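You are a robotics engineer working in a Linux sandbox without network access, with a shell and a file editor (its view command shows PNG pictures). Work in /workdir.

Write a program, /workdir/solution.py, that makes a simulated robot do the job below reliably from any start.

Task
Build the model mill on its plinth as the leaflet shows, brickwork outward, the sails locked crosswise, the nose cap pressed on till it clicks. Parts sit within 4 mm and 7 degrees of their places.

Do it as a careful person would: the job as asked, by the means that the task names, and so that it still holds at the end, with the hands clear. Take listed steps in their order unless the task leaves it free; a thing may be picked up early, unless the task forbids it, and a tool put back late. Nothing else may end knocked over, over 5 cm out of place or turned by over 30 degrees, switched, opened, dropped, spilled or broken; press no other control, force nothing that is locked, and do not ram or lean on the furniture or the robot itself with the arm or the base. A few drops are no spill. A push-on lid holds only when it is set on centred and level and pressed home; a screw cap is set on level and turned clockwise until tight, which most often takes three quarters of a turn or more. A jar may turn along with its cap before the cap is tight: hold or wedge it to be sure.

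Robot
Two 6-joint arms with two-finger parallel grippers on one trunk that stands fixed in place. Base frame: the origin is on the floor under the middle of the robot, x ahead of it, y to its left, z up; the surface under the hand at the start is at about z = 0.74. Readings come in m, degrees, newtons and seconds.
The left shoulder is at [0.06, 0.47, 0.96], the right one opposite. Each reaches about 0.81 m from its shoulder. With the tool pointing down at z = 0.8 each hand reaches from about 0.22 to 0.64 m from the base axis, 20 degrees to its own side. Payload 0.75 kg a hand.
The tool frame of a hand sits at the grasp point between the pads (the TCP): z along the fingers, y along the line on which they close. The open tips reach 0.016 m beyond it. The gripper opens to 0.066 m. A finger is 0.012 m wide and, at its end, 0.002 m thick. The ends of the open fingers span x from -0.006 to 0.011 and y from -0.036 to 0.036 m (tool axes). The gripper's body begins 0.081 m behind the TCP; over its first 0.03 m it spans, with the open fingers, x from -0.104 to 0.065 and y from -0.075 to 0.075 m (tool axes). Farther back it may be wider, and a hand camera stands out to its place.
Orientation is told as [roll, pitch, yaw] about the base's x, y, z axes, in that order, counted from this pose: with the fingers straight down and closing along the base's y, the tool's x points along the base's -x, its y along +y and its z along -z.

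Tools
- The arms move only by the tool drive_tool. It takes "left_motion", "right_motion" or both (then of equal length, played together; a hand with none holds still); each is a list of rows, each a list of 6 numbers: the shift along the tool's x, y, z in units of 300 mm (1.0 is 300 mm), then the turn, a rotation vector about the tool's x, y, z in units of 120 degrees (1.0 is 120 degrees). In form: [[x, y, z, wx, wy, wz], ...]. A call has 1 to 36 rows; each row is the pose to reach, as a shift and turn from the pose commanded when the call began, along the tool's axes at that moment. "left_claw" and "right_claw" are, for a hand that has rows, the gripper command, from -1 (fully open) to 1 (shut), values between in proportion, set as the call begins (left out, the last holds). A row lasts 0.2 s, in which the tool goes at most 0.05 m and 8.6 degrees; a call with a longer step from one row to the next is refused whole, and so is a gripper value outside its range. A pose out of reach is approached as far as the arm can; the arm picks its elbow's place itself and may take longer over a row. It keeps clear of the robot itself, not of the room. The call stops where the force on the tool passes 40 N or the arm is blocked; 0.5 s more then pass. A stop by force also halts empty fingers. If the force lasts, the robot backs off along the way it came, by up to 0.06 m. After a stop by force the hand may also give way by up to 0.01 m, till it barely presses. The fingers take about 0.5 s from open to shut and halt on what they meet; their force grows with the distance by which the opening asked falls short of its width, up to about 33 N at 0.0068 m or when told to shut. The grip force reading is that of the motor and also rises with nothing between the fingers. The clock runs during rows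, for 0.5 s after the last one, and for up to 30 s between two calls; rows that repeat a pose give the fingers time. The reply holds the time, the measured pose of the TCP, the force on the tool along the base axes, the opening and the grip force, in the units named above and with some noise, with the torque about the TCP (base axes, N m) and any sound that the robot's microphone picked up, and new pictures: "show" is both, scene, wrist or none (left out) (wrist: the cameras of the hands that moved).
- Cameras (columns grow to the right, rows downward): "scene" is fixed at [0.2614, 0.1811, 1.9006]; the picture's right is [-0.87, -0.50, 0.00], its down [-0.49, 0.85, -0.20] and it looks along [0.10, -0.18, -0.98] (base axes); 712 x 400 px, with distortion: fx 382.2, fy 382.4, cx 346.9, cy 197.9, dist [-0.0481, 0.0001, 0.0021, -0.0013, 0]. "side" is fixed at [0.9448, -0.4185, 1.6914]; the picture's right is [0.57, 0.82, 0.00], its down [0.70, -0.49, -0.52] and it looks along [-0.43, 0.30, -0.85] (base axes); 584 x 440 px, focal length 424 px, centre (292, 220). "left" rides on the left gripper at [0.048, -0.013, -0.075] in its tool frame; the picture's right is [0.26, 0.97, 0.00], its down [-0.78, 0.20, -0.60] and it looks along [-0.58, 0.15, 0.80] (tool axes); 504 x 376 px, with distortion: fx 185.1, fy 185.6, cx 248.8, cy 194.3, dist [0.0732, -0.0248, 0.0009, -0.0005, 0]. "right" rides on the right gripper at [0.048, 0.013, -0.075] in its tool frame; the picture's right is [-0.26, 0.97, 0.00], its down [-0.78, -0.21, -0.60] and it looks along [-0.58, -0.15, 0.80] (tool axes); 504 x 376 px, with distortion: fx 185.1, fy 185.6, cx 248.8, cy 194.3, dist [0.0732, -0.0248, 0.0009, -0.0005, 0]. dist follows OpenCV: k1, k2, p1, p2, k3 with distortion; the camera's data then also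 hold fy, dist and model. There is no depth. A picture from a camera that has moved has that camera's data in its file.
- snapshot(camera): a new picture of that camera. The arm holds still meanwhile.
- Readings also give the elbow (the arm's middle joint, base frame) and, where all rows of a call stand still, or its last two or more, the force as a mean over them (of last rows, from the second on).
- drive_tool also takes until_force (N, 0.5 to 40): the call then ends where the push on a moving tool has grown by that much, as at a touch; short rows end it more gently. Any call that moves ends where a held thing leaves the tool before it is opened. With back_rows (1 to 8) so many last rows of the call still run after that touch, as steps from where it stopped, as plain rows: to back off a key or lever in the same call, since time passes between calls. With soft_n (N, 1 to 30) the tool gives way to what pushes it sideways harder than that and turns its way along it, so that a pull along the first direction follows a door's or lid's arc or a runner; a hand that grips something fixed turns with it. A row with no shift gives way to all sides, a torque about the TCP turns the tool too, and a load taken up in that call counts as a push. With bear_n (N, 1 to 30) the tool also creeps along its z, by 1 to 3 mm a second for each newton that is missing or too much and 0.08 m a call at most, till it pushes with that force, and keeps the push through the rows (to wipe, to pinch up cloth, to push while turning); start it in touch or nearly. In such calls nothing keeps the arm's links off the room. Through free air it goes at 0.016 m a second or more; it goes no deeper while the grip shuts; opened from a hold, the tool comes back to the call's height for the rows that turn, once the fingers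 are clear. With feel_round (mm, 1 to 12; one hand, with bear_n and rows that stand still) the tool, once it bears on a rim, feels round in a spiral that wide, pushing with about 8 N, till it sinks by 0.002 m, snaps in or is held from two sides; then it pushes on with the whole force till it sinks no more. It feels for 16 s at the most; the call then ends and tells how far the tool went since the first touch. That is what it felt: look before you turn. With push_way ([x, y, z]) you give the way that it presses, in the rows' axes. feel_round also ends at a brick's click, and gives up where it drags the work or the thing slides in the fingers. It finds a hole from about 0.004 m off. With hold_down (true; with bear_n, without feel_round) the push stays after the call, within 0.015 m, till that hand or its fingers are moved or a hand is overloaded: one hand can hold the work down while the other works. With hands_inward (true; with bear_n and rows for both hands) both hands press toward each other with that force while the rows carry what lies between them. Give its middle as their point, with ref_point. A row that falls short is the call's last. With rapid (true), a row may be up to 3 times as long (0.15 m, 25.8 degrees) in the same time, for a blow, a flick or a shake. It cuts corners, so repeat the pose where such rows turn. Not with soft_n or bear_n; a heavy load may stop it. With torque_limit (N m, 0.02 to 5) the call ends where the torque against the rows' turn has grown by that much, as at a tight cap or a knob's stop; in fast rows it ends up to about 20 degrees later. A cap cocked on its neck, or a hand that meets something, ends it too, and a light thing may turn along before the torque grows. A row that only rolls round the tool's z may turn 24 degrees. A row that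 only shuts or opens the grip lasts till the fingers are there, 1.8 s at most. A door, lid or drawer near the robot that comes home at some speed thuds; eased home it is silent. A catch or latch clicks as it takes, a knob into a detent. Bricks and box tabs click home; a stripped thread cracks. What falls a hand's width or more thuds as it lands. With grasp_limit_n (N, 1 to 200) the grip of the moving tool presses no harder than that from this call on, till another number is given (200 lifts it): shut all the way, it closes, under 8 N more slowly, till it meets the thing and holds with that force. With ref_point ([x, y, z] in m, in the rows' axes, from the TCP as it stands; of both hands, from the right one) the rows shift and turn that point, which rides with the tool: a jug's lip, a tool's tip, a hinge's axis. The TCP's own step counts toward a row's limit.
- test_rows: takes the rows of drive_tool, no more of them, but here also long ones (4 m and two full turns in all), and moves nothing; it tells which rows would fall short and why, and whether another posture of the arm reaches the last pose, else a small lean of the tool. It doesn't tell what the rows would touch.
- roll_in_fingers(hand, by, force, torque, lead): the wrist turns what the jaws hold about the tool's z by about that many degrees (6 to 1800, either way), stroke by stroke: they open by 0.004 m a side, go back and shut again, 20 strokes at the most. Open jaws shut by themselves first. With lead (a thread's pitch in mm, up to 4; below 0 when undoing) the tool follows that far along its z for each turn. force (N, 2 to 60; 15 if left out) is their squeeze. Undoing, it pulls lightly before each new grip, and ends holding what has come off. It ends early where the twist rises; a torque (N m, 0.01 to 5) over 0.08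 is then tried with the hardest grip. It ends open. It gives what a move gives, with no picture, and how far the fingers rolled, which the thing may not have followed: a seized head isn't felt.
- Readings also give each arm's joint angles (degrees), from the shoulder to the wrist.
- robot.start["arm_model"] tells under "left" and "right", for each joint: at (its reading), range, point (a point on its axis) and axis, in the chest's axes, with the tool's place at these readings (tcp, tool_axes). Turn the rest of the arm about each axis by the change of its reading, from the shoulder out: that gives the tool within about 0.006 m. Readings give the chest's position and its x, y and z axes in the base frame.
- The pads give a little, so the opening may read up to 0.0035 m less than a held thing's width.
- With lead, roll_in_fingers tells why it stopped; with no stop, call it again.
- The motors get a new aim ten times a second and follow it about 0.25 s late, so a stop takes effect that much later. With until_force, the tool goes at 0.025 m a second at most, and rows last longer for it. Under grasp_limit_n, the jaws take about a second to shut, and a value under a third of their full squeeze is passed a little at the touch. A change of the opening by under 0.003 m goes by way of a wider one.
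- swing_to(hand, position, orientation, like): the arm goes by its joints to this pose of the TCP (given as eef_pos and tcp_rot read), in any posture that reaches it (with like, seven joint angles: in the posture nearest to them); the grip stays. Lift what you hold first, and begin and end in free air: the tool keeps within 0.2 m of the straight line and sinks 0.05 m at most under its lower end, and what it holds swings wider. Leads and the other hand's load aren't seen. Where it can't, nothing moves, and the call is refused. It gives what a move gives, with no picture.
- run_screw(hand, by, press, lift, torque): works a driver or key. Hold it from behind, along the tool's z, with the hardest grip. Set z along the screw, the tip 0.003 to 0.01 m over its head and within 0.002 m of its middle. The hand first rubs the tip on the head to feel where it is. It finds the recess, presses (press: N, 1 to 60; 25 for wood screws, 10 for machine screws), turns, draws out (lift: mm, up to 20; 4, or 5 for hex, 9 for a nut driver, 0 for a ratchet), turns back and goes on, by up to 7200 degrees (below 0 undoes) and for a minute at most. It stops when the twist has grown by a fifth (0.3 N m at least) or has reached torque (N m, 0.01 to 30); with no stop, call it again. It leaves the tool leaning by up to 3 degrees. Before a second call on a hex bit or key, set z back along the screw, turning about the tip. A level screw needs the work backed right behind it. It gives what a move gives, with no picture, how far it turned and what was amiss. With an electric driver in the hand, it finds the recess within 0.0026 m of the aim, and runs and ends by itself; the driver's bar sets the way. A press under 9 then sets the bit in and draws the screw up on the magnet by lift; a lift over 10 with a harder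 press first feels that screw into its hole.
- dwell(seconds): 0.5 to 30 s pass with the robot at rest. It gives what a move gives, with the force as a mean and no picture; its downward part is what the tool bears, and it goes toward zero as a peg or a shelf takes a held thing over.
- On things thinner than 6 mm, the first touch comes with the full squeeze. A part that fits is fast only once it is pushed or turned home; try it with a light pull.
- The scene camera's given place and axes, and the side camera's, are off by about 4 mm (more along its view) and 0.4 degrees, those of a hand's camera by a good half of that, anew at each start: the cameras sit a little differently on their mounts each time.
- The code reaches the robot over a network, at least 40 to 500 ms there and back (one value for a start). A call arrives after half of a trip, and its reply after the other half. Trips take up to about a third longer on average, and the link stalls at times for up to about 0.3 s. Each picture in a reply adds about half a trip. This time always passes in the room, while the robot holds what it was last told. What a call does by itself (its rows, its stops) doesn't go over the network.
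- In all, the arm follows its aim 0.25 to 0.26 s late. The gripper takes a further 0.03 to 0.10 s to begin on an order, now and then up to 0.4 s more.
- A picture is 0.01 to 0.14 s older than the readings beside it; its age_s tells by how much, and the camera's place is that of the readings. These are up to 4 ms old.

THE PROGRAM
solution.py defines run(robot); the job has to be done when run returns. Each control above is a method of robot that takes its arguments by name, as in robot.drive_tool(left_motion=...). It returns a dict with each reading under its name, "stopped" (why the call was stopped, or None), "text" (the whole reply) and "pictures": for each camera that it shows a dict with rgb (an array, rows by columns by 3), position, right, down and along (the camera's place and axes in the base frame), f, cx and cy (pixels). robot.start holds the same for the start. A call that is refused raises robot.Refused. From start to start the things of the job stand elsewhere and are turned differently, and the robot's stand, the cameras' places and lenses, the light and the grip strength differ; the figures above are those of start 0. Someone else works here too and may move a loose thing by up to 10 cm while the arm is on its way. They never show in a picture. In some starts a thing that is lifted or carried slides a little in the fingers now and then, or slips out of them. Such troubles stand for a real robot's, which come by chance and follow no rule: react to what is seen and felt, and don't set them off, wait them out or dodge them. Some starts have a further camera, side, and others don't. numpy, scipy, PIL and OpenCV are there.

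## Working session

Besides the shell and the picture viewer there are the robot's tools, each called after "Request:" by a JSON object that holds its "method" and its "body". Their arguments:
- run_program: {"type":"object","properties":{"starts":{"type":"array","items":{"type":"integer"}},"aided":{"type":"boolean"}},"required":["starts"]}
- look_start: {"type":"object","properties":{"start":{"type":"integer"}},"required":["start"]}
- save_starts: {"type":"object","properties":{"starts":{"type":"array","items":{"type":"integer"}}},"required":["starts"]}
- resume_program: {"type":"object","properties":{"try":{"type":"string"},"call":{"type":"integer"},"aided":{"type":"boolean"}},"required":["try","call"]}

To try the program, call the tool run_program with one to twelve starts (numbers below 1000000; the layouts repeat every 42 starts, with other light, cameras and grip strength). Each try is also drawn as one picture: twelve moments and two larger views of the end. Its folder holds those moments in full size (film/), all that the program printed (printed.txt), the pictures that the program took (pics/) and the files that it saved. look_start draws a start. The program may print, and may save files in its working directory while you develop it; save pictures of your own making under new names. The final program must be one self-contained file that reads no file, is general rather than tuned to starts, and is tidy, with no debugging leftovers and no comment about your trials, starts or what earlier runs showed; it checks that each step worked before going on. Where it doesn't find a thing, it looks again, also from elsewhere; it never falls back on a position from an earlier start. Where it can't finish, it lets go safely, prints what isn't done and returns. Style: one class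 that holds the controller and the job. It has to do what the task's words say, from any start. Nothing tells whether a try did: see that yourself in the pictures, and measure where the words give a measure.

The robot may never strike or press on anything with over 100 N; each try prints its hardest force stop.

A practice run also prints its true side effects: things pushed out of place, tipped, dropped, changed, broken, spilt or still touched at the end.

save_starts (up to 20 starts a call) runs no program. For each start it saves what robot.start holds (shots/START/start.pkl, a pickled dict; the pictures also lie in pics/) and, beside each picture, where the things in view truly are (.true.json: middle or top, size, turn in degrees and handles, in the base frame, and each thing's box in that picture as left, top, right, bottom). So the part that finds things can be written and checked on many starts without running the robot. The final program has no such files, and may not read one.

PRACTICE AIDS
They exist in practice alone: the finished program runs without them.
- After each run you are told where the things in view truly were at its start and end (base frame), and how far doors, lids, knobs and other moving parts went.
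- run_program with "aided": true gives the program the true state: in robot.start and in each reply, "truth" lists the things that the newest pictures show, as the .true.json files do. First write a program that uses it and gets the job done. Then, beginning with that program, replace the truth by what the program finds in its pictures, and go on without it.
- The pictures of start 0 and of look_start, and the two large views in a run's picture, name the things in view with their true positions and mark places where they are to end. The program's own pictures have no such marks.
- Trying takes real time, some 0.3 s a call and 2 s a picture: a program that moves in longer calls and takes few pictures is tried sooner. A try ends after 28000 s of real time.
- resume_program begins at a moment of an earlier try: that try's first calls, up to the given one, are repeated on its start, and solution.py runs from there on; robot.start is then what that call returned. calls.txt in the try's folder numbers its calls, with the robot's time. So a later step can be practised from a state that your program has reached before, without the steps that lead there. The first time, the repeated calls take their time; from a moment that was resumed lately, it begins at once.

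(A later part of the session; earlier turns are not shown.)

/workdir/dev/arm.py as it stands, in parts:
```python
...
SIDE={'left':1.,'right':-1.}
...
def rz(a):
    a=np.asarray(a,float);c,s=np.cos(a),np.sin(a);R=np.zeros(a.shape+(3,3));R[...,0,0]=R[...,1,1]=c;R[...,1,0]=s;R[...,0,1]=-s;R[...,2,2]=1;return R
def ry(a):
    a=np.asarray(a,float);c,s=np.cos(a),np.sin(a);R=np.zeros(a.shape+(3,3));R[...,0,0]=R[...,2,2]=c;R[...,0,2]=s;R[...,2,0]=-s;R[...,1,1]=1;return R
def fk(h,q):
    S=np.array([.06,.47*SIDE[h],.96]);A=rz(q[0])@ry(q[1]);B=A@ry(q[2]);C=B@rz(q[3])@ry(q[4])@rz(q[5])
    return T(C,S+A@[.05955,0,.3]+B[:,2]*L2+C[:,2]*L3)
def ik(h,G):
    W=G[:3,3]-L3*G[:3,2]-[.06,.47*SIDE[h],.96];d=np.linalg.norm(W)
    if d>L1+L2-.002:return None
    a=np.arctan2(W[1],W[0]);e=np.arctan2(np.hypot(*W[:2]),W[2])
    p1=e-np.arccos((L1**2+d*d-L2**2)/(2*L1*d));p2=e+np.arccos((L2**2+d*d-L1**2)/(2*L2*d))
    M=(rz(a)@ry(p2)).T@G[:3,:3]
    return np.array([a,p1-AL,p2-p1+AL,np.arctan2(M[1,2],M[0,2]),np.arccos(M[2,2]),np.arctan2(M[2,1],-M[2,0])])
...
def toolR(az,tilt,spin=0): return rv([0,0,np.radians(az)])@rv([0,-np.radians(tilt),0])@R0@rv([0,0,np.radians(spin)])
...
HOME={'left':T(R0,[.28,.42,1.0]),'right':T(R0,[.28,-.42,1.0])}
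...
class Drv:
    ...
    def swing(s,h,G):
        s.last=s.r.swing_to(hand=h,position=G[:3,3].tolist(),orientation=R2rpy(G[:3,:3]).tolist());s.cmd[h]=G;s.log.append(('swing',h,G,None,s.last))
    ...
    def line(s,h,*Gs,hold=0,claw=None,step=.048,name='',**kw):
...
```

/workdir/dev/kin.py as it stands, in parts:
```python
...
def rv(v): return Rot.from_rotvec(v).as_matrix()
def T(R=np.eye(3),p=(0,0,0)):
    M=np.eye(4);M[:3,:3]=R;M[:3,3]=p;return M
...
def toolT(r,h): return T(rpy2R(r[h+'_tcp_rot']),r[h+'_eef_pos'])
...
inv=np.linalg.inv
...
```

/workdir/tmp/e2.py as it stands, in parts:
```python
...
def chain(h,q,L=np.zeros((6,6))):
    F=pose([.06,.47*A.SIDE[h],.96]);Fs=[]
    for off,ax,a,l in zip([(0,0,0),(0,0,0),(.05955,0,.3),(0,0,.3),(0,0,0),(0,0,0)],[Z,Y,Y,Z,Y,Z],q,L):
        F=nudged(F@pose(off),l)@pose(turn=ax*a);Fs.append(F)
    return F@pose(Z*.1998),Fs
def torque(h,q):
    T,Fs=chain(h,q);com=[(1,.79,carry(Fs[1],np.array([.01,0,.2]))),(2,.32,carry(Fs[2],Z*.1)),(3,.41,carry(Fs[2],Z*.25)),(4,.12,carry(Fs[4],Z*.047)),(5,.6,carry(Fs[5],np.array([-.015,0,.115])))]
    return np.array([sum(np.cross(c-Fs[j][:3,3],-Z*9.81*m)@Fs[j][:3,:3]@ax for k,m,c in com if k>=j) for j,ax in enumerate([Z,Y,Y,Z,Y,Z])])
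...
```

```bash
cd /workdir
cat solution.py tmp/an.py; export OMP_NUM_THREADS=1; cd dev; cat > ../tmp/an2.py <<'E'
import sys;sys.path.insert(0,'/workdir/dev')
from arm import *
L=pickle.load(open('/workdir/runs/010_start513/log.pkl','rb'))
q0=None
for n,h,G,_,r in L:
    if n in('start','gap','swing') or G is None:continue
    qc=np.degrees(ik(h,G));q=np.degrees(ik(h,toolT(r,h)))
    if q0 is None:q0=qc
    print(n.ljust(6),f"{r['time']:6.1f}",' '.join(f'{x:5.2f}' for x in qc-q0),'|',' '.join(f'{x:5.2f}' for x in q-qc),'|',r[h+'_wrist_force'])
E
python ../tmp/an2.py | head -70
```

```text
import sys,time
sys.path.insert(0,'/workdir/dev')
from arm import *
def run(robot):
    D=Drv(robot);rng=np.random.default_rng(0)
    for h in HOME: D.swing(h,HOME[h])
    def joints(h,q,n,name,hold=0):
        q0=ik(h,D.cmd[h]);D.line(h,*[fk(h,q0+(q-q0)*k/n) for k in range(1,n+1)],name=name,hold=hold)
    for h,s in(('left',-1),('right',1)):
        D.line(h,T(toolR(0,45),[.5,-.33*s,.99]))
        for c in(-1,-.5,0,.5,.8,1,-1): D.line(h,D.cmd[h],claw=c,hold=2,show='wrist',name='gap')
        for P,az,t in(([.46,0,.90],45,25),([.36,-.25*s,.88],0,0)):
            G=T(toolR(az*s,t),P);D.line(h,G,name='arrive')
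            for t in(.5,.5,1,2,4,8): D.last=robot.dwell(seconds=t);D.log.append(('dwell',h,G,None,D.last))
            q=ik(h,G)
            for sg in(1,-1,1):
                for k in range(7 if sg<0 else 4):
                    q=q+np.radians([.2,-.4,.4,.2,.2,.25])*sg;joints(h,q,2,'ramp')
            for t in(1,4): D.last=robot.dwell(seconds=t);D.log.append(('dwell',h,D.cmd[h],None,D.last))
        D.line(h,up(D.cmd[h],.95),HOME[h])
    D.line('right',T(toolR(0,0),[.36,-.10,.98]))
    D.line('left',T(toolR(-90,55),[.36,.0,1.04]),show='wrist',name='other')
    D.line('right',T(toolR(45,0),[.36,-.10,.98]));D.snap('left','other')
    D.line('right',T(toolR(-60,0),[.36,-.10,.98]));D.snap('left','other')
    D.save()
import sys;sys.path.insert(0,'dev')
from arm import *
np.set_printoptions(precision=2,suppress=True,linewidth=170,sign=' ',floatmode='fixed')
L=pickle.load(open('runs/010_start513/log.pkl','rb'))
for i,(n,h,G,P,r) in enumerate(L[:60]):
    if h not in SIDE: continue
    if n=='gap':print(r[h+'_finger_gap'],r[h+'_finger_force']);continue
    qc=ik(h,G);q=qread(r,h)
    print(n[:3],r['time'],'q',np.degrees(q)[:3].round(1),'e',np.degrees(q-qc),'F',r[h+'_wrist_force'])
          6.1  0.00  0.00  0.00  0.00  0.00  0.00 |  0.36  0.11  0.92 -0.96  0.66  1.09 | [-5.0, 2.9, 1.6]
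arrive   19.9 -23.15 33.06 -40.88 -32.77 17.43 42.16 |  0.09  0.34  1.25  0.05  0.05 -0.21 | [-5.6, 6.6, 0.0]
arrive   20.9 -25.22 40.80 -53.22 -36.68 23.99 47.80 |  0.16  0.21  1.58  0.33 -0.15 -0.49 | [-6.3, 7.6, -0.1]
dwell    22.1 -25.22 40.80 -53.22 -36.68 23.99 47.80 |  0.15  0.46  1.18  0.21 -0.02 -0.42 | [-6.5, 7.6, -0.5]
dwell    23.4 -25.22 40.80 -53.22 -36.68 23.99 47.80 |  0.14  0.51  1.08  0.21  0.04 -0.42 | [-6.2, 7.0, 0.0]
dwell    25.2 -25.22 40.80 -53.22 -36.68 23.99 47.80 |  0.14  0.48  1.13  0.23 -0.09 -0.45 | [-5.2, 6.6, -0.1]
dwell    27.9 -25.22 40.80 -53.22 -36.68 23.99 47.80 |  0.14  0.49  1.09  0.17 -0.05 -0.31 | [-5.0, 5.7, -0.1]
dwell    32.6 -25.22 40.80 -53.22 -36.68 23.99 47.80 |  0.12  0.58  0.89  0.18  0.05 -0.34 | [-4.5, 5.8, 0.1]
dwell    41.4 -25.22 40.80 -53.22 -36.68 23.99 47.80 |  0.07  0.63  0.76  0.20  0.13 -0.39 | [-2.4, 2.7, 0.1]
ramp     42.6 -25.02 40.40 -52.82 -36.48 24.19 48.05 | -0.13  1.07  0.32 -0.05  0.33 -0.15 | [-1.6, 0.0, -0.7]
ramp     43.8 -24.82 40.00 -52.42 -36.28 24.39 48.30 | -0.32  1.49 -0.01 -0.09  0.15 -0.12 | [3.7, -5.5, 0.6]
ramp     44.9 -24.62 39.60 -52.02 -36.08 24.59 48.55 | -0.35  1.84  0.42 -0.10 -0.11 -0.26 | [5.3, -6.6, -1.6]
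ramp     46.1 -24.42 39.20 -51.62 -35.88 24.79 48.80 | -0.23  2.19  0.22 -0.28 -0.17 -0.13 | [5.8, -7.4, -2.0]
ramp     47.2 -24.62 39.60 -52.02 -36.08 24.59 48.55 | -0.01  1.67  0.67  0.04  0.31  0.26 | [-1.7, 2.2, -2.3]
ramp     48.4 -24.82 40.00 -52.42 -36.28 24.39 48.30 |  0.20  1.19  0.88  0.12  0.47  0.13 | [-3.9, 5.1, -0.9]
ramp     49.6 -25.02 40.40 -52.82 -36.48 24.19 48.05 |  0.37  0.85  0.86  0.10 -0.08  0.21 | [-0.1, 0.9, 0.7]
ramp     50.9 -25.22 40.80 -53.22 -36.68 23.99 47.80 |  0.20  0.64  0.88  0.38  0.12  0.07 | [-4.4, 5.2, -0.5]
ramp     52.1 -25.42 41.20 -53.62 -36.88 23.79 47.55 |  0.37  0.69  0.70  0.10  0.51  0.33 | [-5.5, 7.2, 0.7]
ramp     53.2 -25.62 41.60 -54.02 -37.08 23.59 47.30 |  0.30  0.74  0.92  0.27  0.24  0.24 | [-6.8, 8.3, 0.7]
ramp     54.4 -25.82 42.00 -54.42 -37.28 23.39 47.05 |  0.33  0.85  0.67  0.40  0.26  0.29 | [-6.8, 8.0, -0.6]
ramp     55.5 -25.62 41.60 -54.02 -37.08 23.59 47.30 |  0.12  1.27  0.18  0.11  0.52 -0.09 | [-1.7, 3.5, 0.2]
ramp     56.7 -25.42 41.20 -53.62 -36.88 23.79 47.55 | -0.08  1.66  0.01 -0.02  0.22 -0.30 | [5.1, -7.0, -0.2]
ramp     57.9 -25.22 40.80 -53.22 -36.68 23.99 47.80 | -0.22  2.10 -0.17 -0.37  0.35  0.13 | [4.7, -6.6, -0.2]
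ramp     59.0 -25.02 40.40 -52.82 -36.48 24.19 48.05 | -0.16  2.39 -0.17 -0.56  0.05  0.30 | [7.6, -10.3, -1.3]
dwell    60.8 -25.02 40.40 -52.82 -36.48 24.19 48.05 | -0.16  2.29  0.02 -0.45  0.08  0.22 | [6.4, -9.3, -1.7]
dwell    65.6 -25.02 40.40 -52.82 -36.48 24.19 48.05 | -0.14  2.18  0.11 -0.41  0.09  0.13 | [5.5, -7.4, -1.5]
arrive   67.9 -11.14 11.86 -4.66 -39.53 29.24 18.13 | -0.24  1.64  0.27  0.07 -0.63  0.33 | [4.8, -3.3, -1.7]
dwell    69.2 -11.14 11.86 -4.66 -39.53 29.24 18.13 | -0.27  1.57  0.41  0.09 -0.55  0.09 | [4.3, -3.9, -2.5]
dwell    70.4 -11.14 11.86 -4.66 -39.53 29.24 18.13 | -0.25  1.53  0.45  0.09 -0.57  0.10 | [4.7, -4.0, -1.1]
dwell    72.2 -11.14 11.86 -4.66 -39.53 29.24 18.13 | -0.25  1.50  0.48  0.09 -0.56  0.01 | [3.2, -2.7, -1.9]
dwell    75.0 -11.14 11.86 -4.66 -39.53 29.24 18.13 | -0.24  1.46  0.55  0.09 -0.58  0.01 | [3.1, -2.1, -0.8]
dwell    79.7 -11.14 11.86 -4.66 -39.53 29.24 18.13 | -0.23  1.46  0.52  0.09 -0.56  0.02 | [3.1, -1.9, -0.5]
dwell    88.5 -11.14 11.86 -4.66 -39.53 29.24 18.13 | -0.23  1.38  0.57  0.09 -0.53  0.03 | [1.8, -1.0, -1.4]
ramp     89.6 -10.94 11.46 -4.26 -39.33 29.44 18.38 | -0.33  1.49  0.21 -0.11 -0.48 -0.23 | [5.0, -4.0, -1.4]
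ramp     90.8 -10.74 11.06 -3.86 -39.13 29.64 18.63 | -0.53  1.58  0.13  0.03 -0.23 -0.55 | [4.3, -4.0, -2.0]
ramp     92.0 -10.54 10.66 -3.46 -38.93 29.84 18.88 | -0.42  1.45  0.03 -0.16 -0.21 -0.70 | [5.0, -4.0, -2.0]
ramp     93.1 -10.34 10.26 -3.06 -38.73 30.04 19.13 | -0.41  1.54 -0.08 -0.09  0.01 -0.37 | [4.4, -4.2, -2.3]
ramp     94.3 -10.54 10.66 -3.46 -38.93 29.84 18.88 | -0.18  1.07  0.50  0.09 -0.04 -0.09 | [0.6, 0.0, -0.9]
ramp     95.4 -10.74 11.06 -3.86 -39.13 29.64 18.63 | -0.08  0.69  0.83 -0.01  0.03  0.03 | [-1.2, 0.9, -0.5]
ramp     96.7 -10.94 11.46 -4.26 -39.33 29.44 18.38 |  0.16  0.53  0.89  0.13  0.05  0.24 | [-3.7, 5.0, 0.0]
ramp     97.9 -11.14 11.86 -4.66 -39.53 29.24 18.13 |  0.29  0.28  1.12  0.05 -0.27  0.27 | [-4.4, 3.8, -0.1]
ramp     99.1 -11.34 12.26 -5.06 -39.73 29.04 17.88 |  0.33  0.37  0.84  0.24  0.13  0.26 | [-2.3, 2.6, 0.9]
ramp    100.2 -11.54 12.66 -5.46 -39.93 28.84 17.63 |  0.39  0.29  0.97  0.09 -0.17  0.46 | [-4.1, 3.2, 0.7]
ramp    101.4 -11.74 13.06 -5.86 -40.13 28.64 17.38 |  0.27  0.36  0.78  0.32  0.28  0.37 | [-4.6, 4.2, 0.1]
ramp    102.5 -11.54 12.66 -5.46 -39.93 28.84 17.63 |  0.06  0.81  0.32  0.12  0.09  0.12 | [1.7, -1.5, -0.3]
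ramp    103.7 -11.34 12.26 -5.06 -39.73 29.04 17.88 | -0.15  1.23 -0.01 -0.06 -0.05 -0.15 | [3.7, -3.6, -1.1]
ramp    105.0 -11.14 11.86 -4.66 -39.53 29.24 18.13 | -0.17  1.13  0.39 -0.08 -0.08 -0.12 | [1.9, -2.5, -2.0]
ramp    106.2 -10.94 11.46 -4.26 -39.33 29.44 18.38 | -0.26  1.30  0.27 -0.18 -0.27 -0.21 | [4.4, -4.2, -1.7]
dwell   108.0 -10.94 11.46 -4.26 -39.33 29.44 18.38 | -0.23  1.25  0.32 -0.18 -0.27 -0.28 | [4.7, -4.5, -1.8]
dwell   112.7 -10.94 11.46 -4.26 -39.33 29.44 18.38 | -0.21  1.20  0.45 -0.18 -0.34 -0.26 | [2.9, -3.4, -1.6]
        114.7 12.31 -24.09  9.86 -39.53 50.68 41.58 | -1.05  0.94 -0.74  0.15  0.46 -1.18 | [4.0, -2.7, 1.0]
        116.7 50.22  0.00  0.00 -79.06  0.00 108.76 | -0.21  0.32  0.76  1.24  0.76 -0.79 | [-4.3, -2.9, 0.3]
arrive  130.6 73.37 33.06 -40.88 -46.29 17.43 66.61 | -0.09  0.58  0.82 -0.00  0.34  0.15 | [-5.2, -5.8, 0.1]
arrive  131.6 75.44 40.80 -53.22 -42.38 23.99 60.96 |  0.14  0.24  1.60 -0.53 -0.28  0.71 | [-5.8, -8.1, 0.2]
dwell   132.8 75.44 40.80 -53.22 -42.38 23.99 60.96 |  0.13  0.44  1.11 -0.34 -0.01  0.48 | [-7.0, -7.1, -1.4]
dwell   134.1 75.44 40.80 -53.22 -42.38 23.99 60.96 |  0.14  0.49  1.01 -0.34  0.04  0.48 | [-5.9, -6.7, 0.4]
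dwell   135.8 75.44 40.80 -53.22 -42.38 23.99 60.96 |  0.14  0.45  1.09 -0.35 -0.09  0.50 | [-5.3, -6.6, -0.7]
dwell   138.6 75.44 40.80 -53.22 -42.38 23.99 60.96 |  0.12  0.51  0.97 -0.29 -0.05  0.35 | [-4.3, -5.1, -0.7]
dwell   143.3 75.44 40.80 -53.22 -42.38 23.99 60.96 |  0.13  0.60  0.78 -0.29  0.05  0.36 | [-3.6, -4.3, 0.3]
dwell   152.1 75.44 40.80 -53.22 -42.38 23.99 60.96 |  0.15  0.68  0.67 -0.30  0.08  0.37 | [-3.1, -3.0, 0.8]
ramp    153.2 75.64 40.40 -52.82 -42.18 24.19 61.21 | -0.06  1.12  0.26  0.07 -0.10  0.13 | [3.2, 4.5, 1.0]
ramp    154.4 75.84 40.00 -52.42 -41.98 24.39 61.46 | -0.24  1.47  0.58 -0.18 -0.27 -0.04 | [4.0, 4.8, -1.1]
ramp    155.6 76.04 39.60 -52.02 -41.78 24.59 61.71 | -0.26  1.85  0.45 -0.24 -0.01 -0.20 | [4.7, 6.2, -0.4]
ramp    156.7 76.24 39.20 -51.62 -41.58 24.79 61.96 | -0.25  2.22  0.19 -0.30  0.16 -0.14 | [5.2, 7.0, -2.3]
ramp    157.9 76.04 39.60 -52.02 -41.78 24.59 61.71 | -0.07  1.81  0.54  0.03  0.40  0.01 | [-0.7, -0.3, -1.8]
ramp    159.1 75.84 40.00 -52.42 -41.98 24.39 61.46 |  0.15  1.45  0.58 -0.11  0.56  0.28 | [-3.6, -4.0, -1.1]
ramp    160.2 75.64 40.40 -52.82 -42.18 24.19 61.21 |  0.39  0.96  0.96 -0.17 -0.12  0.62 | [-0.2, -0.5, -1.0]
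ramp    161.5 75.44 40.80 -53.22 -42.38 23.99 60.96 |  0.38  0.60  0.92  0.09  0.28  0.44 | [-5.5, -6.2, 1.0]
ramp    162.6 75.24 41.20 -53.62 -42.58 23.79 60.71 |  0.26  0.82  0.66  0.25  0.53  0.33 | [-6.8, -8.7, 0.6]
ramp    163.8 75.04 41.60 -54.02 -42.78 23.59 60.46 |  0.43  0.75  0.77 -0.20  0.54  0.49 | [-6.4, -7.4, -0.2]Traceback (most recent call last):
  File "/workdir/dev/../tmp/an2.py", line 7, in <module>
    qc=np.degrees(ik(h,G));q=np.degrees(ik(h,toolT(r,h)))
                                             ~~~~~^^^^^
  File "/workdir/dev/kin.py", line 53, in toolT
    def toolT(r,h): return T(rpy2R(r[h+'_tcp_rot']),r[h+'_eef_pos'])
                                   ~^^^^^^^^^^^^^^
KeyError: 'left_tcp_rot'
Exception ignored on flushing sys.stdout:
BrokenPipeError: [Errno 32] Broken pipe
```

```bash
cd /workdir; cat > solution.py <<'E'
import sys,time
sys.path.insert(0,'/workdir/dev')
from arm import *
def run(robot):
    D=Drv(robot);rng=np.random.default_rng(0);out=[]
    for h in HOME: D.swing(h,HOME[h])
    def both(Q):
        k={}
        for h in Q:
            C=D.cmd[h];P=[fk(h,q) for q in Q[h]];D.cmd[h]=P[-1]
            k[h+'_motion']=[np.r_[(d:=inv(C)@G)[:3,3]/.3,np.degrees(Rot.from_matrix(d[:3,:3]).as_rotvec())/120].tolist() for G in P]
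        return robot.drive_tool(**k)
    PAT={'none':[0,0],'c1':[1,-1]*3+[0],'c1.5':[1.5,-1.5]*3+[0],'d2':[2,-2,1.6,-1.6,1.3,-1.3,1,-1,.8,-.8,0],'d3':[2,-3,2.6,-2.2,1.9,-1.6,1.3,-1,0],'h':[1.4,1.4,-1.3,-1.3,1.15,1.15,-1,-1,.9,.9,-.8,-.8,0]}
    for P,az,t,b in(([.60,.2,.95],25,35,[.33,.8,.55,.3,.25,.35]),([.40,.2,.88],20,0,[.37,.6,.45,.2,.25,.45])):
        G={h:T(toolR(-az*s,t),np.array(P)*[1,s,1]) for h,s in SIDE.items()}
        for h in G:D.line(h,G[h])
        b=np.radians(b)
        for name,pat in PAT.items():
            t0=time.time();s0=D.last['time']
            for k in range(10):
                Gs={h:G[h]@T(rv(rng.normal(size=3)*.01),rng.normal(size=3)*.002) for h in G}
                r=D.last=both({h:[ik(h,Gs[h])+b*a for a in pat] for h in G})
                out.append((P[0],name,Gs,r))
            print(name,round(time.time()-t0,1),round(r['time']-s0,1))
    pickle.dump(out,open('out.pkl','wb'))
E
```

```text
(no output)
```

Request:
{"method": "run_program", "body": {"starts": [0]}}

```text
start 0: the program crashed; ended at 61 s after 37 calls; force stops 0; side effects: none; picture: runs/011_start0/film.png
truly, at the start (base frame, m): door wall middle [0.42, 0.265, 0.782], turned -30.0 degrees; window wall middle [0.42, 0.165, 0.782], turned -30.0 degrees; window wall middle [0.42, 0.215, 0.782], turned -30.0 degrees; window wall middle [0.42, 0.315, 0.782], turned -30.0 degrees; doorstep block middle [0.329, 0.284, 0.756], turned -169.0 degrees; gallery deck middle [0.56, 0.35, 0.768], turned 28.0 degrees; gallery railing middle [0.43, -0.255, 0.768], turned 0.0 degrees; gallery railing middle [0.43, -0.3, 0.768], turned 0.0 degrees; gallery railing middle [0.43, -0.345, 0.768], turned 0.0 degrees; gallery railing middle [0.43, -0.39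, 0.768], turned 0.0 degrees; wide storey middle [0.63, 0.169, 0.778], turned 89.0 degrees; medium storey middle [0.403, -0.157, 0.778], turned 16.0 degrees; narrow storey middle [0.512, 0.171, 0.778], turned 10.0 degrees; mill head middle [0.559, -0.15, 0.767], turned -90.0 degrees; mill roof middle [0.66, 0.06, 0.771], turned 0.0 degrees; mill fantail middle [0.66, -0.045, 0.775], turned -90.0 degrees
truly, at the end (base frame, m): door wall middle [0.42, 0.265, 0.782], turned -30.0 degrees; window wall middle [0.42, 0.165, 0.782], turned -30.0 degrees; window wall middle [0.42, 0.215, 0.782], turned -30.0 degrees; window wall middle [0.42, 0.315, 0.782], turned -30.0 degrees; doorstep block middle [0.329, 0.284, 0.756], turned -169.0 degrees; gallery deck middle [0.56, 0.35, 0.768], turned 28.0 degrees; gallery railing middle [0.43, -0.255, 0.768], turned 0.0 degrees; gallery railing middle [0.43, -0.3, 0.768], turned 0.0 degrees; gallery railing middle [0.43, -0.345, 0.768], turned 0.0 degrees; gallery railing middle [0.43, -0.39, 0.768], turned 0.0 degrees; wide storey middle [0.63, 0.169, 0.778], turned 89.0 degrees; medium storey middle [0.403, -0.157, 0.778], turned 16.0 degrees; narrow storey middle [0.512, 0.171, 0.778], turned 10.0 degrees; mill head middle [0.559, -0.15, 0.767], turned -90.0 degrees; mill roof middle [0.66, 0.06, 0.771], turned 0.0 degrees; mill fantail middle [0.66, -0.045, 0.775], turned -90.0 degrees
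none 9.9 10.0
c1 18.9 20.4
c1.5 19.8 20.5
Traceback (most recent call last):
  File "solution.py", line 22, in run
    r=D.last=both({h:[ik(h,Gs[h])+b*a for a in pat] for h in G})
             ~~~~^^^^^^^^^^^^^^^^^^^^^^^^^^^^^^^^^^^^^^^^^^^^^^^
  File "solution.py", line 12, in both
    return robot.drive_tool(**k)
           ~~~~~~~~~~~~~~~~^^^^^
Refused: row 2 steps farther than a row can; nothing moved
```

```bash
cd /workdir; sed -i 's/return robot.drive_tool(\*\*k)/return robot.drive_tool(rapid=True,**k)/; s/for k in range(10):/for k in range(7):/' solution.py
```

```text
(no output)
```

Request:
{"method": "run_program", "body": {"starts": [0,9]}}

```text
start 0: the program ran to its end; ended at 203 s after 92 calls; force stops 0; side effects: none; picture: runs/012_start0/film.png
truly, at the start (base frame, m): door wall middle [0.42, 0.265, 0.782], turned -30.0 degrees; window wall middle [0.42, 0.165, 0.782], turned -30.0 degrees; window wall middle [0.42, 0.215, 0.782], turned -30.0 degrees; window wall middle [0.42, 0.315, 0.782], turned -30.0 degrees; doorstep block middle [0.329, 0.284, 0.756], turned -169.0 degrees; gallery deck middle [0.56, 0.35, 0.768], turned 28.0 degrees; gallery railing middle [0.43, -0.255, 0.768], turned 0.0 degrees; gallery railing middle [0.43, -0.3, 0.768], turned 0.0 degrees; gallery railing middle [0.43, -0.345, 0.768], turned 0.0 degrees; gallery railing middle [0.43, -0.39, 0.768], turned 0.0 degrees; wide storey middle [0.63, 0.169, 0.778], turned 89.0 degrees; medium storey middle [0.403, -0.157, 0.778], turned 16.0 degrees; narrow storey middle [0.512, 0.171, 0.778], turned 10.0 degrees; mill head middle [0.559, -0.15, 0.767], turned -90.0 degrees; mill roof middle [0.66, 0.06, 0.771], turned 0.0 degrees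; mill fantail middle [0.66, -0.045, 0.775], turned -90.0 degrees
truly, at the end (base frame, m): door wall middle [0.42, 0.265, 0.782], turned -30.0 degrees; window wall middle [0.42, 0.165, 0.782], turned -30.0 degrees; window wall middle [0.42, 0.215, 0.782], turned -30.0 degrees; window wall middle [0.42, 0.315, 0.782], turned -30.0 degrees; doorstep block middle [0.329, 0.284, 0.756], turned -169.0 degrees; gallery deck middle [0.56, 0.35, 0.768], turned 28.0 degrees; gallery railing middle [0.43, -0.255, 0.768], turned 0.0 degrees; gallery railing middle [0.43, -0.3, 0.768], turned 0.0 degrees; gallery railing middle [0.43, -0.345, 0.768], turned 0.0 degrees; gallery railing middle [0.43, -0.39, 0.768], turned 0.0 degrees; wide storey middle [0.63, 0.169, 0.778], turned 89.0 degrees; medium storey middle [0.403, -0.157, 0.778], turned 16.0 degrees; narrow storey middle [0.512, 0.171, 0.778], turned 10.0 degrees; mill head middle [0.559, -0.15, 0.767], turned -90.0 degrees; mill roof middle [0.66, 0.06, 0.771], turned 0.0 degrees; mill fantail middle [0.66, -0.045, 0.775], turned -90.0 degrees
none 6.6 7.0
c1 13.4 14.2
c1.5 14.6 14.0
d2 19.7 19.9
d3 16.6 16.9
h 22.3 22.6
none 7.9 7.0
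c1 14.1 14.1
c1.5 14.6 14.6
d2 18.2 19.7
d3 16.2 17.1
h 21.4 22.6

start 9: the program ran to its end; ended at 206 s after 92 calls; force stops 0; side effects: none; picture: runs/012_start9/film.png
truly, at the start (base frame, m): door wall middle [0.32, 0.265, 0.782], turned -30.0 degrees; window wall middle [0.32, 0.165, 0.782], turned -30.0 degrees; window wall middle [0.32, 0.215, 0.782], turned -30.0 degrees; window wall middle [0.32, 0.315, 0.782], turned -30.0 degrees; doorstep block middle [0.393, 0.355, 0.763], turned -13.0 degrees; gallery deck middle [0.561, 0.372, 0.768], turned 84.0 degrees; gallery railing middle [0.33, -0.255, 0.768], turned 0.0 degrees; gallery railing middle [0.33, -0.3, 0.768], turned 0.0 degrees; gallery railing middle [0.33, -0.345, 0.768], turned 0.0 degrees; gallery railing middle [0.33, -0.39, 0.768], turned 0.0 degrees; wide storey middle [0.536, 0.134, 0.778], turned -166.0 degrees; medium storey middle [0.319, -0.123, 0.778], turned -173.0 degrees; narrow storey middle [0.447, 0.184, 0.778], turned -112.0 degrees; mill head middle [0.459, -0.15, 0.767], turned -90.0 degrees; mill roof middle [0.56, 0.06, 0.771], turned 0.0 degrees; mill fantail middle [0.56, -0.045, 0.775], turned -90.0 degrees
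truly, at the end (base frame, m): door wall middle [0.32, 0.265, 0.782], turned -30.0 degrees; window wall middle [0.32, 0.165, 0.782], turned -30.0 degrees; window wall middle [0.32, 0.215, 0.782], turned -30.0 degrees; window wall middle [0.32, 0.315, 0.782], turned -30.0 degrees; doorstep block middle [0.393, 0.355, 0.763], turned -13.0 degrees; gallery deck middle [0.561, 0.372, 0.768], turned 84.0 degrees; gallery railing middle [0.33, -0.255, 0.768], turned 0.0 degrees; gallery railing middle [0.33, -0.3, 0.768], turned 0.0 degrees; gallery railing middle [0.33, -0.345, 0.768], turned 0.0 degrees; gallery railing middle [0.33, -0.39, 0.768], turned 0.0 degrees; wide storey middle [0.536, 0.134, 0.778], turned -166.0 degrees; medium storey middle [0.319, -0.123, 0.778], turned -173.0 degrees; narrow storey middle [0.447, 0.184, 0.778], turned -112.0 degrees; mill head middle [0.459, -0.15, 0.767], turned -90.0 degrees; mill roof middle [0.56, 0.06, 0.771], turned 0.0 degrees; mill fantail middle [0.56, -0.045, 0.775], turned -90.0 degrees
none 6.9 7.3
c1 14.8 14.7
c1.5 14.3 14.5
d2 19.7 20.0
d3 17.8 17.2
h 22.4 22.9
none 7.8 7.2
c1 15.0 14.4
c1.5 14.2 14.2
d2 18.3 20.0
d3 16.2 17.1
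h 21.1 23.0
```

```bash
cd /workdir; cat > tmp/an3.py <<'E'
import sys;sys.path.insert(0,'/workdir/dev')
from arm import *
np.set_printoptions(precision=2,sign=' ',floatmode='fixed')
from collections import defaultdict
A=defaultdict(list)
for f in sys.argv[1:]:
    S=defaultdict(list)
    for p,n,G,r in pickle.load(open(f,'rb')):
        for h in G:
            t=toolT(r,h);q=ik(h,G[h]);S[p,n,h].append(np.r_[np.degrees(ik(h,t)-q),(t[:3,3]-G[h][:3,3])@rz(q[0])*1e3])
    for k,v in S.items():v=np.array(v)[1:];A[k[:2]].append((v.mean(0),v.std(0,ddof=1)))
for k,v in A.items():
    m=np.mean([a for a,b in v],0);s=np.sqrt(np.mean([b*b for a,b in v],0));print(k[0],k[1].ljust(5),'sd',s[:6],s[6:],'mean',m[:6],m[6:])
E
python tmp/an3.py runs/012*/out.pkl
```

```text
0.6 none  sd [ 0.28  0.48  0.51  0.28  0.28  0.46] [ 1.61  2.55  3.24] mean [-0.00  0.90  0.66 -0.18  0.13  0.24] [ -3.49  -0.46 -14.27]
0.6 c1    sd [ 0.17  0.15  0.27  0.23  0.22  0.21] [ 0.86  1.70  1.68] mean [-0.04  1.31  0.53 -0.07  0.14  0.07] [ -3.10  -0.52 -17.76]
0.6 c1.5  sd [ 0.11  0.24  0.31  0.18  0.18  0.20] [ 1.19  1.27  1.98] mean [-0.02  1.20  0.60 -0.07  0.08 -0.05] [ -3.22  -0.38 -17.00]
0.6 d2    sd [ 0.11  0.17  0.22  0.21  0.23  0.24] [ 0.71  1.26  1.32] mean [-0.02  1.21  0.59 -0.06  0.10 -0.01] [ -3.21  -0.32 -17.06]
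0.6 d3    sd [ 0.13  0.13  0.24  0.18  0.16  0.21] [ 1.11  1.37  1.60] mean [ 0.02  1.11  0.60 -0.17  0.14  0.11] [ -3.35  -0.21 -16.05]
0.6 h     sd [ 0.09  0.18  0.29  0.18  0.19  0.22] [ 1.00  0.84  1.26] mean [-0.05  1.24  0.56 -0.04  0.19 -0.04] [ -3.36  -0.60 -17.24]
0.4 none  sd [ 0.22  0.39  0.25  0.14  0.19  0.34] [ 1.37  1.68  2.45] mean [ 0.00  1.13  0.37  0.02  0.09  0.07] [ -4.20   0.06 -10.24]
0.4 c1    sd [ 0.14  0.26  0.19  0.10  0.16  0.13] [ 0.85  0.94  1.59] mean [-0.02  0.87  0.46 -0.03 -0.01 -0.05] [-3.98 -0.22 -8.70]
0.4 c1.5  sd [ 0.12  0.24  0.19  0.09  0.18  0.13] [ 0.76  0.82  1.22] mean [-0.01  0.94  0.44 -0.07 -0.01 -0.03] [-3.93 -0.27 -9.13]
0.4 d2    sd [ 0.07  0.15  0.13  0.10  0.20  0.09] [ 0.88  0.48  0.92] mean [ 0.02  1.03  0.44 -0.05 -0.02  0.01] [-4.09  0.01 -9.82]
0.4 d3    sd [ 0.08  0.11  0.16  0.09  0.19  0.11] [ 0.84  0.65  0.58] mean [ 0.04  0.92  0.45 -0.07 -0.03  0.06] [-3.94  0.08 -9.02]
0.4 h     sd [ 0.08  0.09  0.12  0.12  0.15  0.14] [ 0.54  0.69  0.59] mean [ 0.01  1.02  0.38 -0.05  0.03 -0.02] [-3.86 -0.08 -9.42]
```

```bash
cd /workdir; cat > tmp/an2.py <<'E'
import sys;sys.path.insert(0,'/workdir/dev')
from arm import *
def jac(h,q):
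    T0=fk(h,q);return np.array([np.r_[((t:=fk(h,q+1e-6*e))-T0)[:3,3],Rot.from_matrix(t[:3,:3]@T0[:3,:3].T).as_rotvec()]*1e6 for e in np.eye(6)]).T
f=lambda v:' '.join(f'{x:5.2f}' for x in v)
L=pickle.load(open('/workdir/runs/010_start513/log.pkl','rb'))
for n,h,G,_,r in L[3:12]+L[19:36]:
    qc=ik(h,G);q=ik(h,toolT(r,h))
    print(n[:3],f(np.degrees(q-qc)),'|',f(jac(h,q).T@np.r_[r[h+'_wrist_force'],r[h+'_torque']]))
print(L[20][4]['text'])
a,b=[pickle.load(open(f'runs/012_start{s}/out.pkl','rb')) for s in(0,9)]
for (p,n,G,r),(_,_,_,r2) in zip(a,b):
    if n=='h':h='left';print(f(np.degrees(ik(h,toolT(r,h))-ik(h,G[h]))),'|',f(np.degrees(ik(h,toolT(r2,h))-ik(h,G[h]))))
E
python tmp/an2.py
```

```text
  0.36  0.11  0.92 -0.96  0.66  1.09 |  0.58 -0.73  1.09 -0.02  0.86  0.04
gap  0.29  0.12  0.88 -0.78  0.66  0.89 |  0.81  0.13  1.55 -0.09  0.94  0.00
gap  0.26  0.09  0.83 -0.95  0.49  0.97 |  0.87  0.20  1.50 -0.06  0.91 -0.00
gap  0.25  0.13  0.75 -0.41  0.41  0.43 |  0.56 -0.48  0.15  0.10  0.39  0.03
gap  0.09  0.12  0.77  0.03  0.52 -0.08 |  0.54 -0.74  0.24  0.07  0.36  0.02
gap  0.07  0.20  0.66 -1.04  0.55  0.64 |  0.09  0.09  1.20 -0.15  0.60 -0.02
gap  0.10  0.14  0.74 -0.75  0.20  0.69 | -0.17  0.30  0.61 -0.14  0.23 -0.01
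gap  0.04  0.15  0.72  0.34  0.59 -0.39 |  0.70 -0.54  0.30  0.12  0.47  0.05
arr  0.09  0.34  1.25  0.05  0.05 -0.21 |  0.30  0.44  2.33 -0.02  1.48 -0.02
ram -0.13  1.07  0.32 -0.05  0.33 -0.15 | -0.71  0.45  0.47 -0.21  0.18 -0.03
ram -0.32  1.49 -0.01 -0.09  0.15 -0.12 | -0.42 -0.84 -1.92 -0.16 -1.25 -0.07
ram -0.35  1.84  0.42 -0.10 -0.11 -0.26 | -0.09  0.18 -1.78 -0.14 -1.57 -0.13
ram -0.23  2.19  0.22 -0.28 -0.17 -0.13 | -0.21  0.39 -1.85 -0.13 -1.67 -0.11
ram -0.01  1.67  0.67  0.04  0.31  0.26 |  0.05  1.52  1.48 -0.01  0.59  0.04
ram  0.20  1.19  0.88  0.12  0.47  0.13 |  0.18  1.15  2.13  0.08  1.37  0.08
ram  0.37  0.85  0.86  0.10 -0.08  0.21 |  0.20 -0.28  0.03  0.19  0.17  0.14
ram  0.20  0.64  0.88  0.38  0.12  0.07 | -0.03  0.82  1.97 -0.01  1.31  0.06
ram  0.37  0.69  0.70  0.10  0.51  0.33 |  0.23  0.29  2.13  0.15  1.66  0.11
ram  0.30  0.74  0.92  0.27  0.24  0.24 | -0.01  0.53  2.65  0.04  2.04  0.12
ram  0.33  0.85  0.67  0.40  0.26  0.29 | -0.15  1.12  2.86  0.02  1.89  0.12
ram  0.12  1.27  0.18  0.11  0.52 -0.09 |  0.53  0.13  0.86  0.13  0.64  0.04
ram -0.08  1.66  0.01 -0.02  0.22 -0.30 | -0.36 -0.47 -2.08 -0.04 -1.48  0.00
ram -0.22  2.10 -0.17 -0.37  0.35  0.13 | -0.28 -0.59 -2.09 -0.17 -1.52 -0.14
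ram -0.16  2.39 -0.17 -0.56  0.05  0.30 | -0.44 -0.35 -2.97 -0.13 -2.34 -0.10
dwe -0.16  2.29  0.02 -0.45  0.08  0.22 | -0.64  0.10 -2.35 -0.17 -1.95 -0.06
dwe -0.14  2.18  0.11 -0.41  0.09  0.13 | -0.31  0.18 -1.86 -0.08 -1.57 -0.05
time: 43.8
left_eef_pos: [0.4575, 0.0058, 0.8867]
left_tcp_rot: [0.7, -23.0, -45.6]
left_wrist_force: [3.7, -5.5, 0.6]
left_torque: [-0.03, 0.05, 0.05]
left_finger_gap: 0.0659
left_finger_force: 0.0
left_joint angles: [50.2, 41.4, 0.0, 63.1, -3.1, 52.7, 6.2]
left_elbow: [0.2155, 0.2865, 1.143]
right_eef_pos: [0.2782, -0.4201, 0.9963]
right_tcp_rot: [-0.2, 0.9, 0.3]
right_wrist_force: [1.1, 0.7, 0.6]
right_torque: [0.02, 0.03, -0.02]
right_finger_gap: 0.0661
right_finger_force: 0.1
right_joint angles: [12.9, -23.7, 0.0, 125.8, 0.0, 78.9, 12.5]
right_elbow: [-0.0055, -0.4846, 1.2617]
left joints allow a turn about the tool's z of: [180.0, -170.0]
chest position: [0.0, 0.0001, 0.96]
chest axes: [[1.0, 0.0, 0.0], [0.0, 1.0, 0.0], [0.0, 0.0, 1.0]]
-0.03  1.19  0.60  0.05  0.01  0.05 | -0.03  1.32  0.83 -0.16 -0.36  0.12
-0.05  1.22  0.32  0.03  0.35 -0.18 |  0.04  1.53  0.01 -0.04  0.25 -0.05
-0.00  1.30  0.67  0.07 -0.01 -0.20 | -0.08  1.27  0.81 -0.05  0.18 -0.01
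-0.04  1.35  0.39 -0.17  0.29 -0.14 | -0.25  0.96  0.83  0.39  0.06 -0.49
-0.04  1.27  0.54 -0.32  0.47  0.18 | -0.27  1.33  0.73 -0.06 -0.08 -0.37
-0.04  1.34  0.48  0.07 -0.03 -0.10 | -0.06  0.89  0.91 -0.01  0.09  0.20
 0.04  1.41  0.27 -0.05  0.20 -0.03 | -0.20  1.23  0.42 -0.17  0.23 -0.14
 0.06  1.01  0.49 -0.15  0.04  0.09 | -0.10  1.02  0.31  0.03  0.05 -0.05
 0.00  1.14  0.28 -0.10 -0.08 -0.04 | -0.01  0.98  0.26 -0.24  0.16  0.12
-0.10  1.06  0.49 -0.09 -0.08 -0.20 |  0.14  1.04  0.35 -0.01  0.20  0.20
-0.03  1.09  0.36 -0.19  0.07 -0.17 |  0.01  1.08  0.24 -0.08  0.23  0.12
 0.08  0.91  0.34 -0.28  0.09 -0.05 | -0.14  0.95  0.18  0.00  0.08 -0.11
 0.02  1.08  0.26  0.10  0.13  0.02 |  0.12  1.05  0.45 -0.15 -0.01  0.24
-0.00  1.00  0.53 -0.20 -0.11 -0.02 | -0.02  0.98  0.43  0.04 -0.33 -0.25
```

```bash
cd /workdir
cat >> dev/arm.py <<'E'
def jac(h,q):
    S=np.array([.06,.47*SIDE[h],.96]);R1=rz(q[0]);A=R1@ry(q[1]);B=A@ry(q[2]);B2=B@rz(q[3]);C=B2@ry(q[4])@rz(q[5]);E=S+A@[.05955,0,.3];W=E+B[:,2]*L2
    return np.array([R1[:,2],R1[:,1],R1[:,1],B[:,2],B2[:,1],C[:,2]]),np.array([S,S,E,W,W,W]),A,B,C
def torque(h,q):
    ax,P,A,B,C=jac(h,q);com=[(1,.79,P[1]+A@[.01,0,.2]),(2,.32,P[2]+B[:,2]*.1),(3,.41,P[2]+B[:,2]*.25),(4,.12,P[4]+C[:,2]*.047),(5,.6,P[4]+C@[-.015,0,.115])]
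    return np.array([sum(np.cross(c-P[j],[0,0,-9.81*m])@ax[j] for k,m,c in com if k>=j) for j in range(6)])
E
cat > tmp/an4.py <<'E'
import sys;sys.path.insert(0,'/workdir/dev')
from arm import *
for s in(513,345,471,177):
  L=pickle.load(open(f'/workdir/runs/009_start{s}/log.pkl','rb'));D=[]
  for n,h,G,P,r in L:
    if P and len(P)>3 and not r['stopped']:
        Q=np.array([ik(h,g) for g in P]);q=ik(h,toolT(r,h));d=np.degrees(Q[-1]-Q[::-1]);sg=np.zeros(6)
        for j in range(6):
            k=np.nonzero(np.abs(d[:,j])>2)[0]
            if len(k) and (d[:k[0],j]*np.sign(d[k[0],j])).min()>-.01:sg[j]=np.sign(d[k[0],j])
        D.append((np.degrees(q-Q[-1]),sg,torque(h,q)))
  e,sg,t=map(np.array,zip(*D))
  for j in range(6):
    m=sg[:,j]!=0;A=np.c_[t[m,j],-sg[m,j],-sg[m,j]*abs(t[m,j])*(j==1)];x=np.linalg.solve(A.T@A+1e-3*np.eye(3),A.T@e[m,j]);print(s,j,(sg[:,j]>0).sum(),(sg[:,j]<0).sum(),x,(A@x-e[m,j]).std().round(2),t[:,j].min().round(2),t[:,j].max().round(2))
E
python tmp/an4.py
cat > solution.py <<'E'
import sys,time
sys.path.insert(0,'/workdir/dev')
from arm import *
def run(robot):
    D=Drv(robot);rng=np.random.default_rng(0);out=[]
    for h in HOME: D.swing(h,HOME[h])
    def both(Q,name,goal=None):
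        k={}
        for h in Q:
            C=D.cmd[h];P=[fk(h,q) for q in Q[h]];D.cmd[h]=P[-1]
            k[h+'_motion']=[np.r_[(d:=inv(C)@G)[:3,3]/.3,np.degrees(Rot.from_matrix(d[:3,:3]).as_rotvec())/120].tolist() for G in P]
        r=robot.drive_tool(**k);out.append((name,goal,Q,D.last,r));D.last=r
    def sag(h,q): return np.radians(torque(h,q)*[0,.18,.25,.7,1,0])
    def band(h,q): return np.radians([.28,.25+.075*abs(torque(h,q)[1]),.35,.2,.15,.3])
    for P,az,t in(([.58,.15,.95],35,35),([.40,.2,.88],20,0),([.46,.16,.95],70,60)):
        G={h:T(toolR(-az*s,t),np.array(P)*[1,s,1]) for h,s in SIDE.items()}
        for h in G:D.line(h,G[h])
        for name,pat in{'a':[1,1,0],'b':[1,1,1,1,0],'c':[1,1]}.items():
            for k in range(4):
                Gs={h:ik(h,G[h]@T(rv(rng.normal(size=3)*.02),rng.normal(size=3)*.005)) for h in G}
                for it in range(4):
                    Q={}
                    for h,q in Gs.items():
                        e=q-ik(h,toolT(D.last,h));Q[h]=[q-sag(h,q)+band(h,q)*np.clip(e/np.radians(.15),-1,1)*a for a in pat]
                    both(Q,(name,it),Gs)
    for h,s in SIDE.items():D.line(h,T(toolR(-90*s,60),[.40,.06*s,.98]))
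    for y in(.03,.01,0,-.01,-.02,-.03):
        r=D.line('left',T(toolR(-90,60),[.40,y,.98]),step=.005,show='wrist');print(y,r['stopped'],r['left_eef_pos'],r['right_eef_pos'],[l for l in r['text'].split('\n') if ':' not in l[:30] and 'allow' not in l])
    pickle.dump(out,open('out.pkl','wb'))
E
```

```text
513 0 14 9 [0.     0.2728 0.    ] 0.11 0.0 0.0
513 1 21 4 [0.1481 0.0266 0.0966] 0.21 1.95 9.07
513 2 14 3 [0.2786 0.6458 0.    ] 0.27 2.23 3.64
513 3 9 11 [0.5534 0.1823 0.    ] 0.17 -0.32 0.25
513 4 3 18 [0.0013 0.1281 0.    ] 0.29 -0.27 0.31
513 5 15 11 [-1.6156  0.4266  0.    ] 0.24 -0.0 0.0
345 0 14 9 [0.     0.2155 0.    ] 0.15 0.0 0.0
345 1 21 4 [0.1743 0.4394 0.0572] 0.19 1.96 9.09
345 2 14 3 [0.1562 0.4643 0.    ] 0.23 2.22 3.65
345 3 9 11 [0.3274 0.0781 0.    ] 0.1 -0.32 0.25
345 4 3 18 [0.1256 0.1389 0.    ] 0.21 -0.27 0.31
345 5 15 11 [0.1929 0.3191 0.    ] 0.16 -0.0 0.0
471 0 14 9 [0.     0.2471 0.    ] 0.13 0.0 0.0
471 1 21 4 [0.1878 0.0778 0.1274] 0.18 1.96 9.07
471 2 14 3 [0.19   0.4293 0.    ] 0.26 2.22 3.63
471 3 9 11 [-0.028   0.2387  0.    ] 0.16 -0.32 0.25
471 4 3 18 [0.0734 0.2002 0.    ] 0.27 -0.27 0.31
471 5 15 11 [-2.3289  0.4891  0.    ] 0.23 -0.0 0.0
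177 0 14 9 [0.     0.2191 0.    ] 0.14 0.0 0.0
177 1 21 4 [0.1966 0.0224 0.1307] 0.21 1.95 9.08
177 2 14 3 [0.2292 0.7007 0.    ] 0.33 2.22 3.64
177 3 9 11 [0.6475 0.1142 0.    ] 0.17 -0.32 0.25
177 4 3 18 [-0.0899  0.2775  0.    ] 0.21 -0.27 0.31
177 5 15 11 [-0.3114  0.3809  0.    ] 0.21 -0.0 0.0
```

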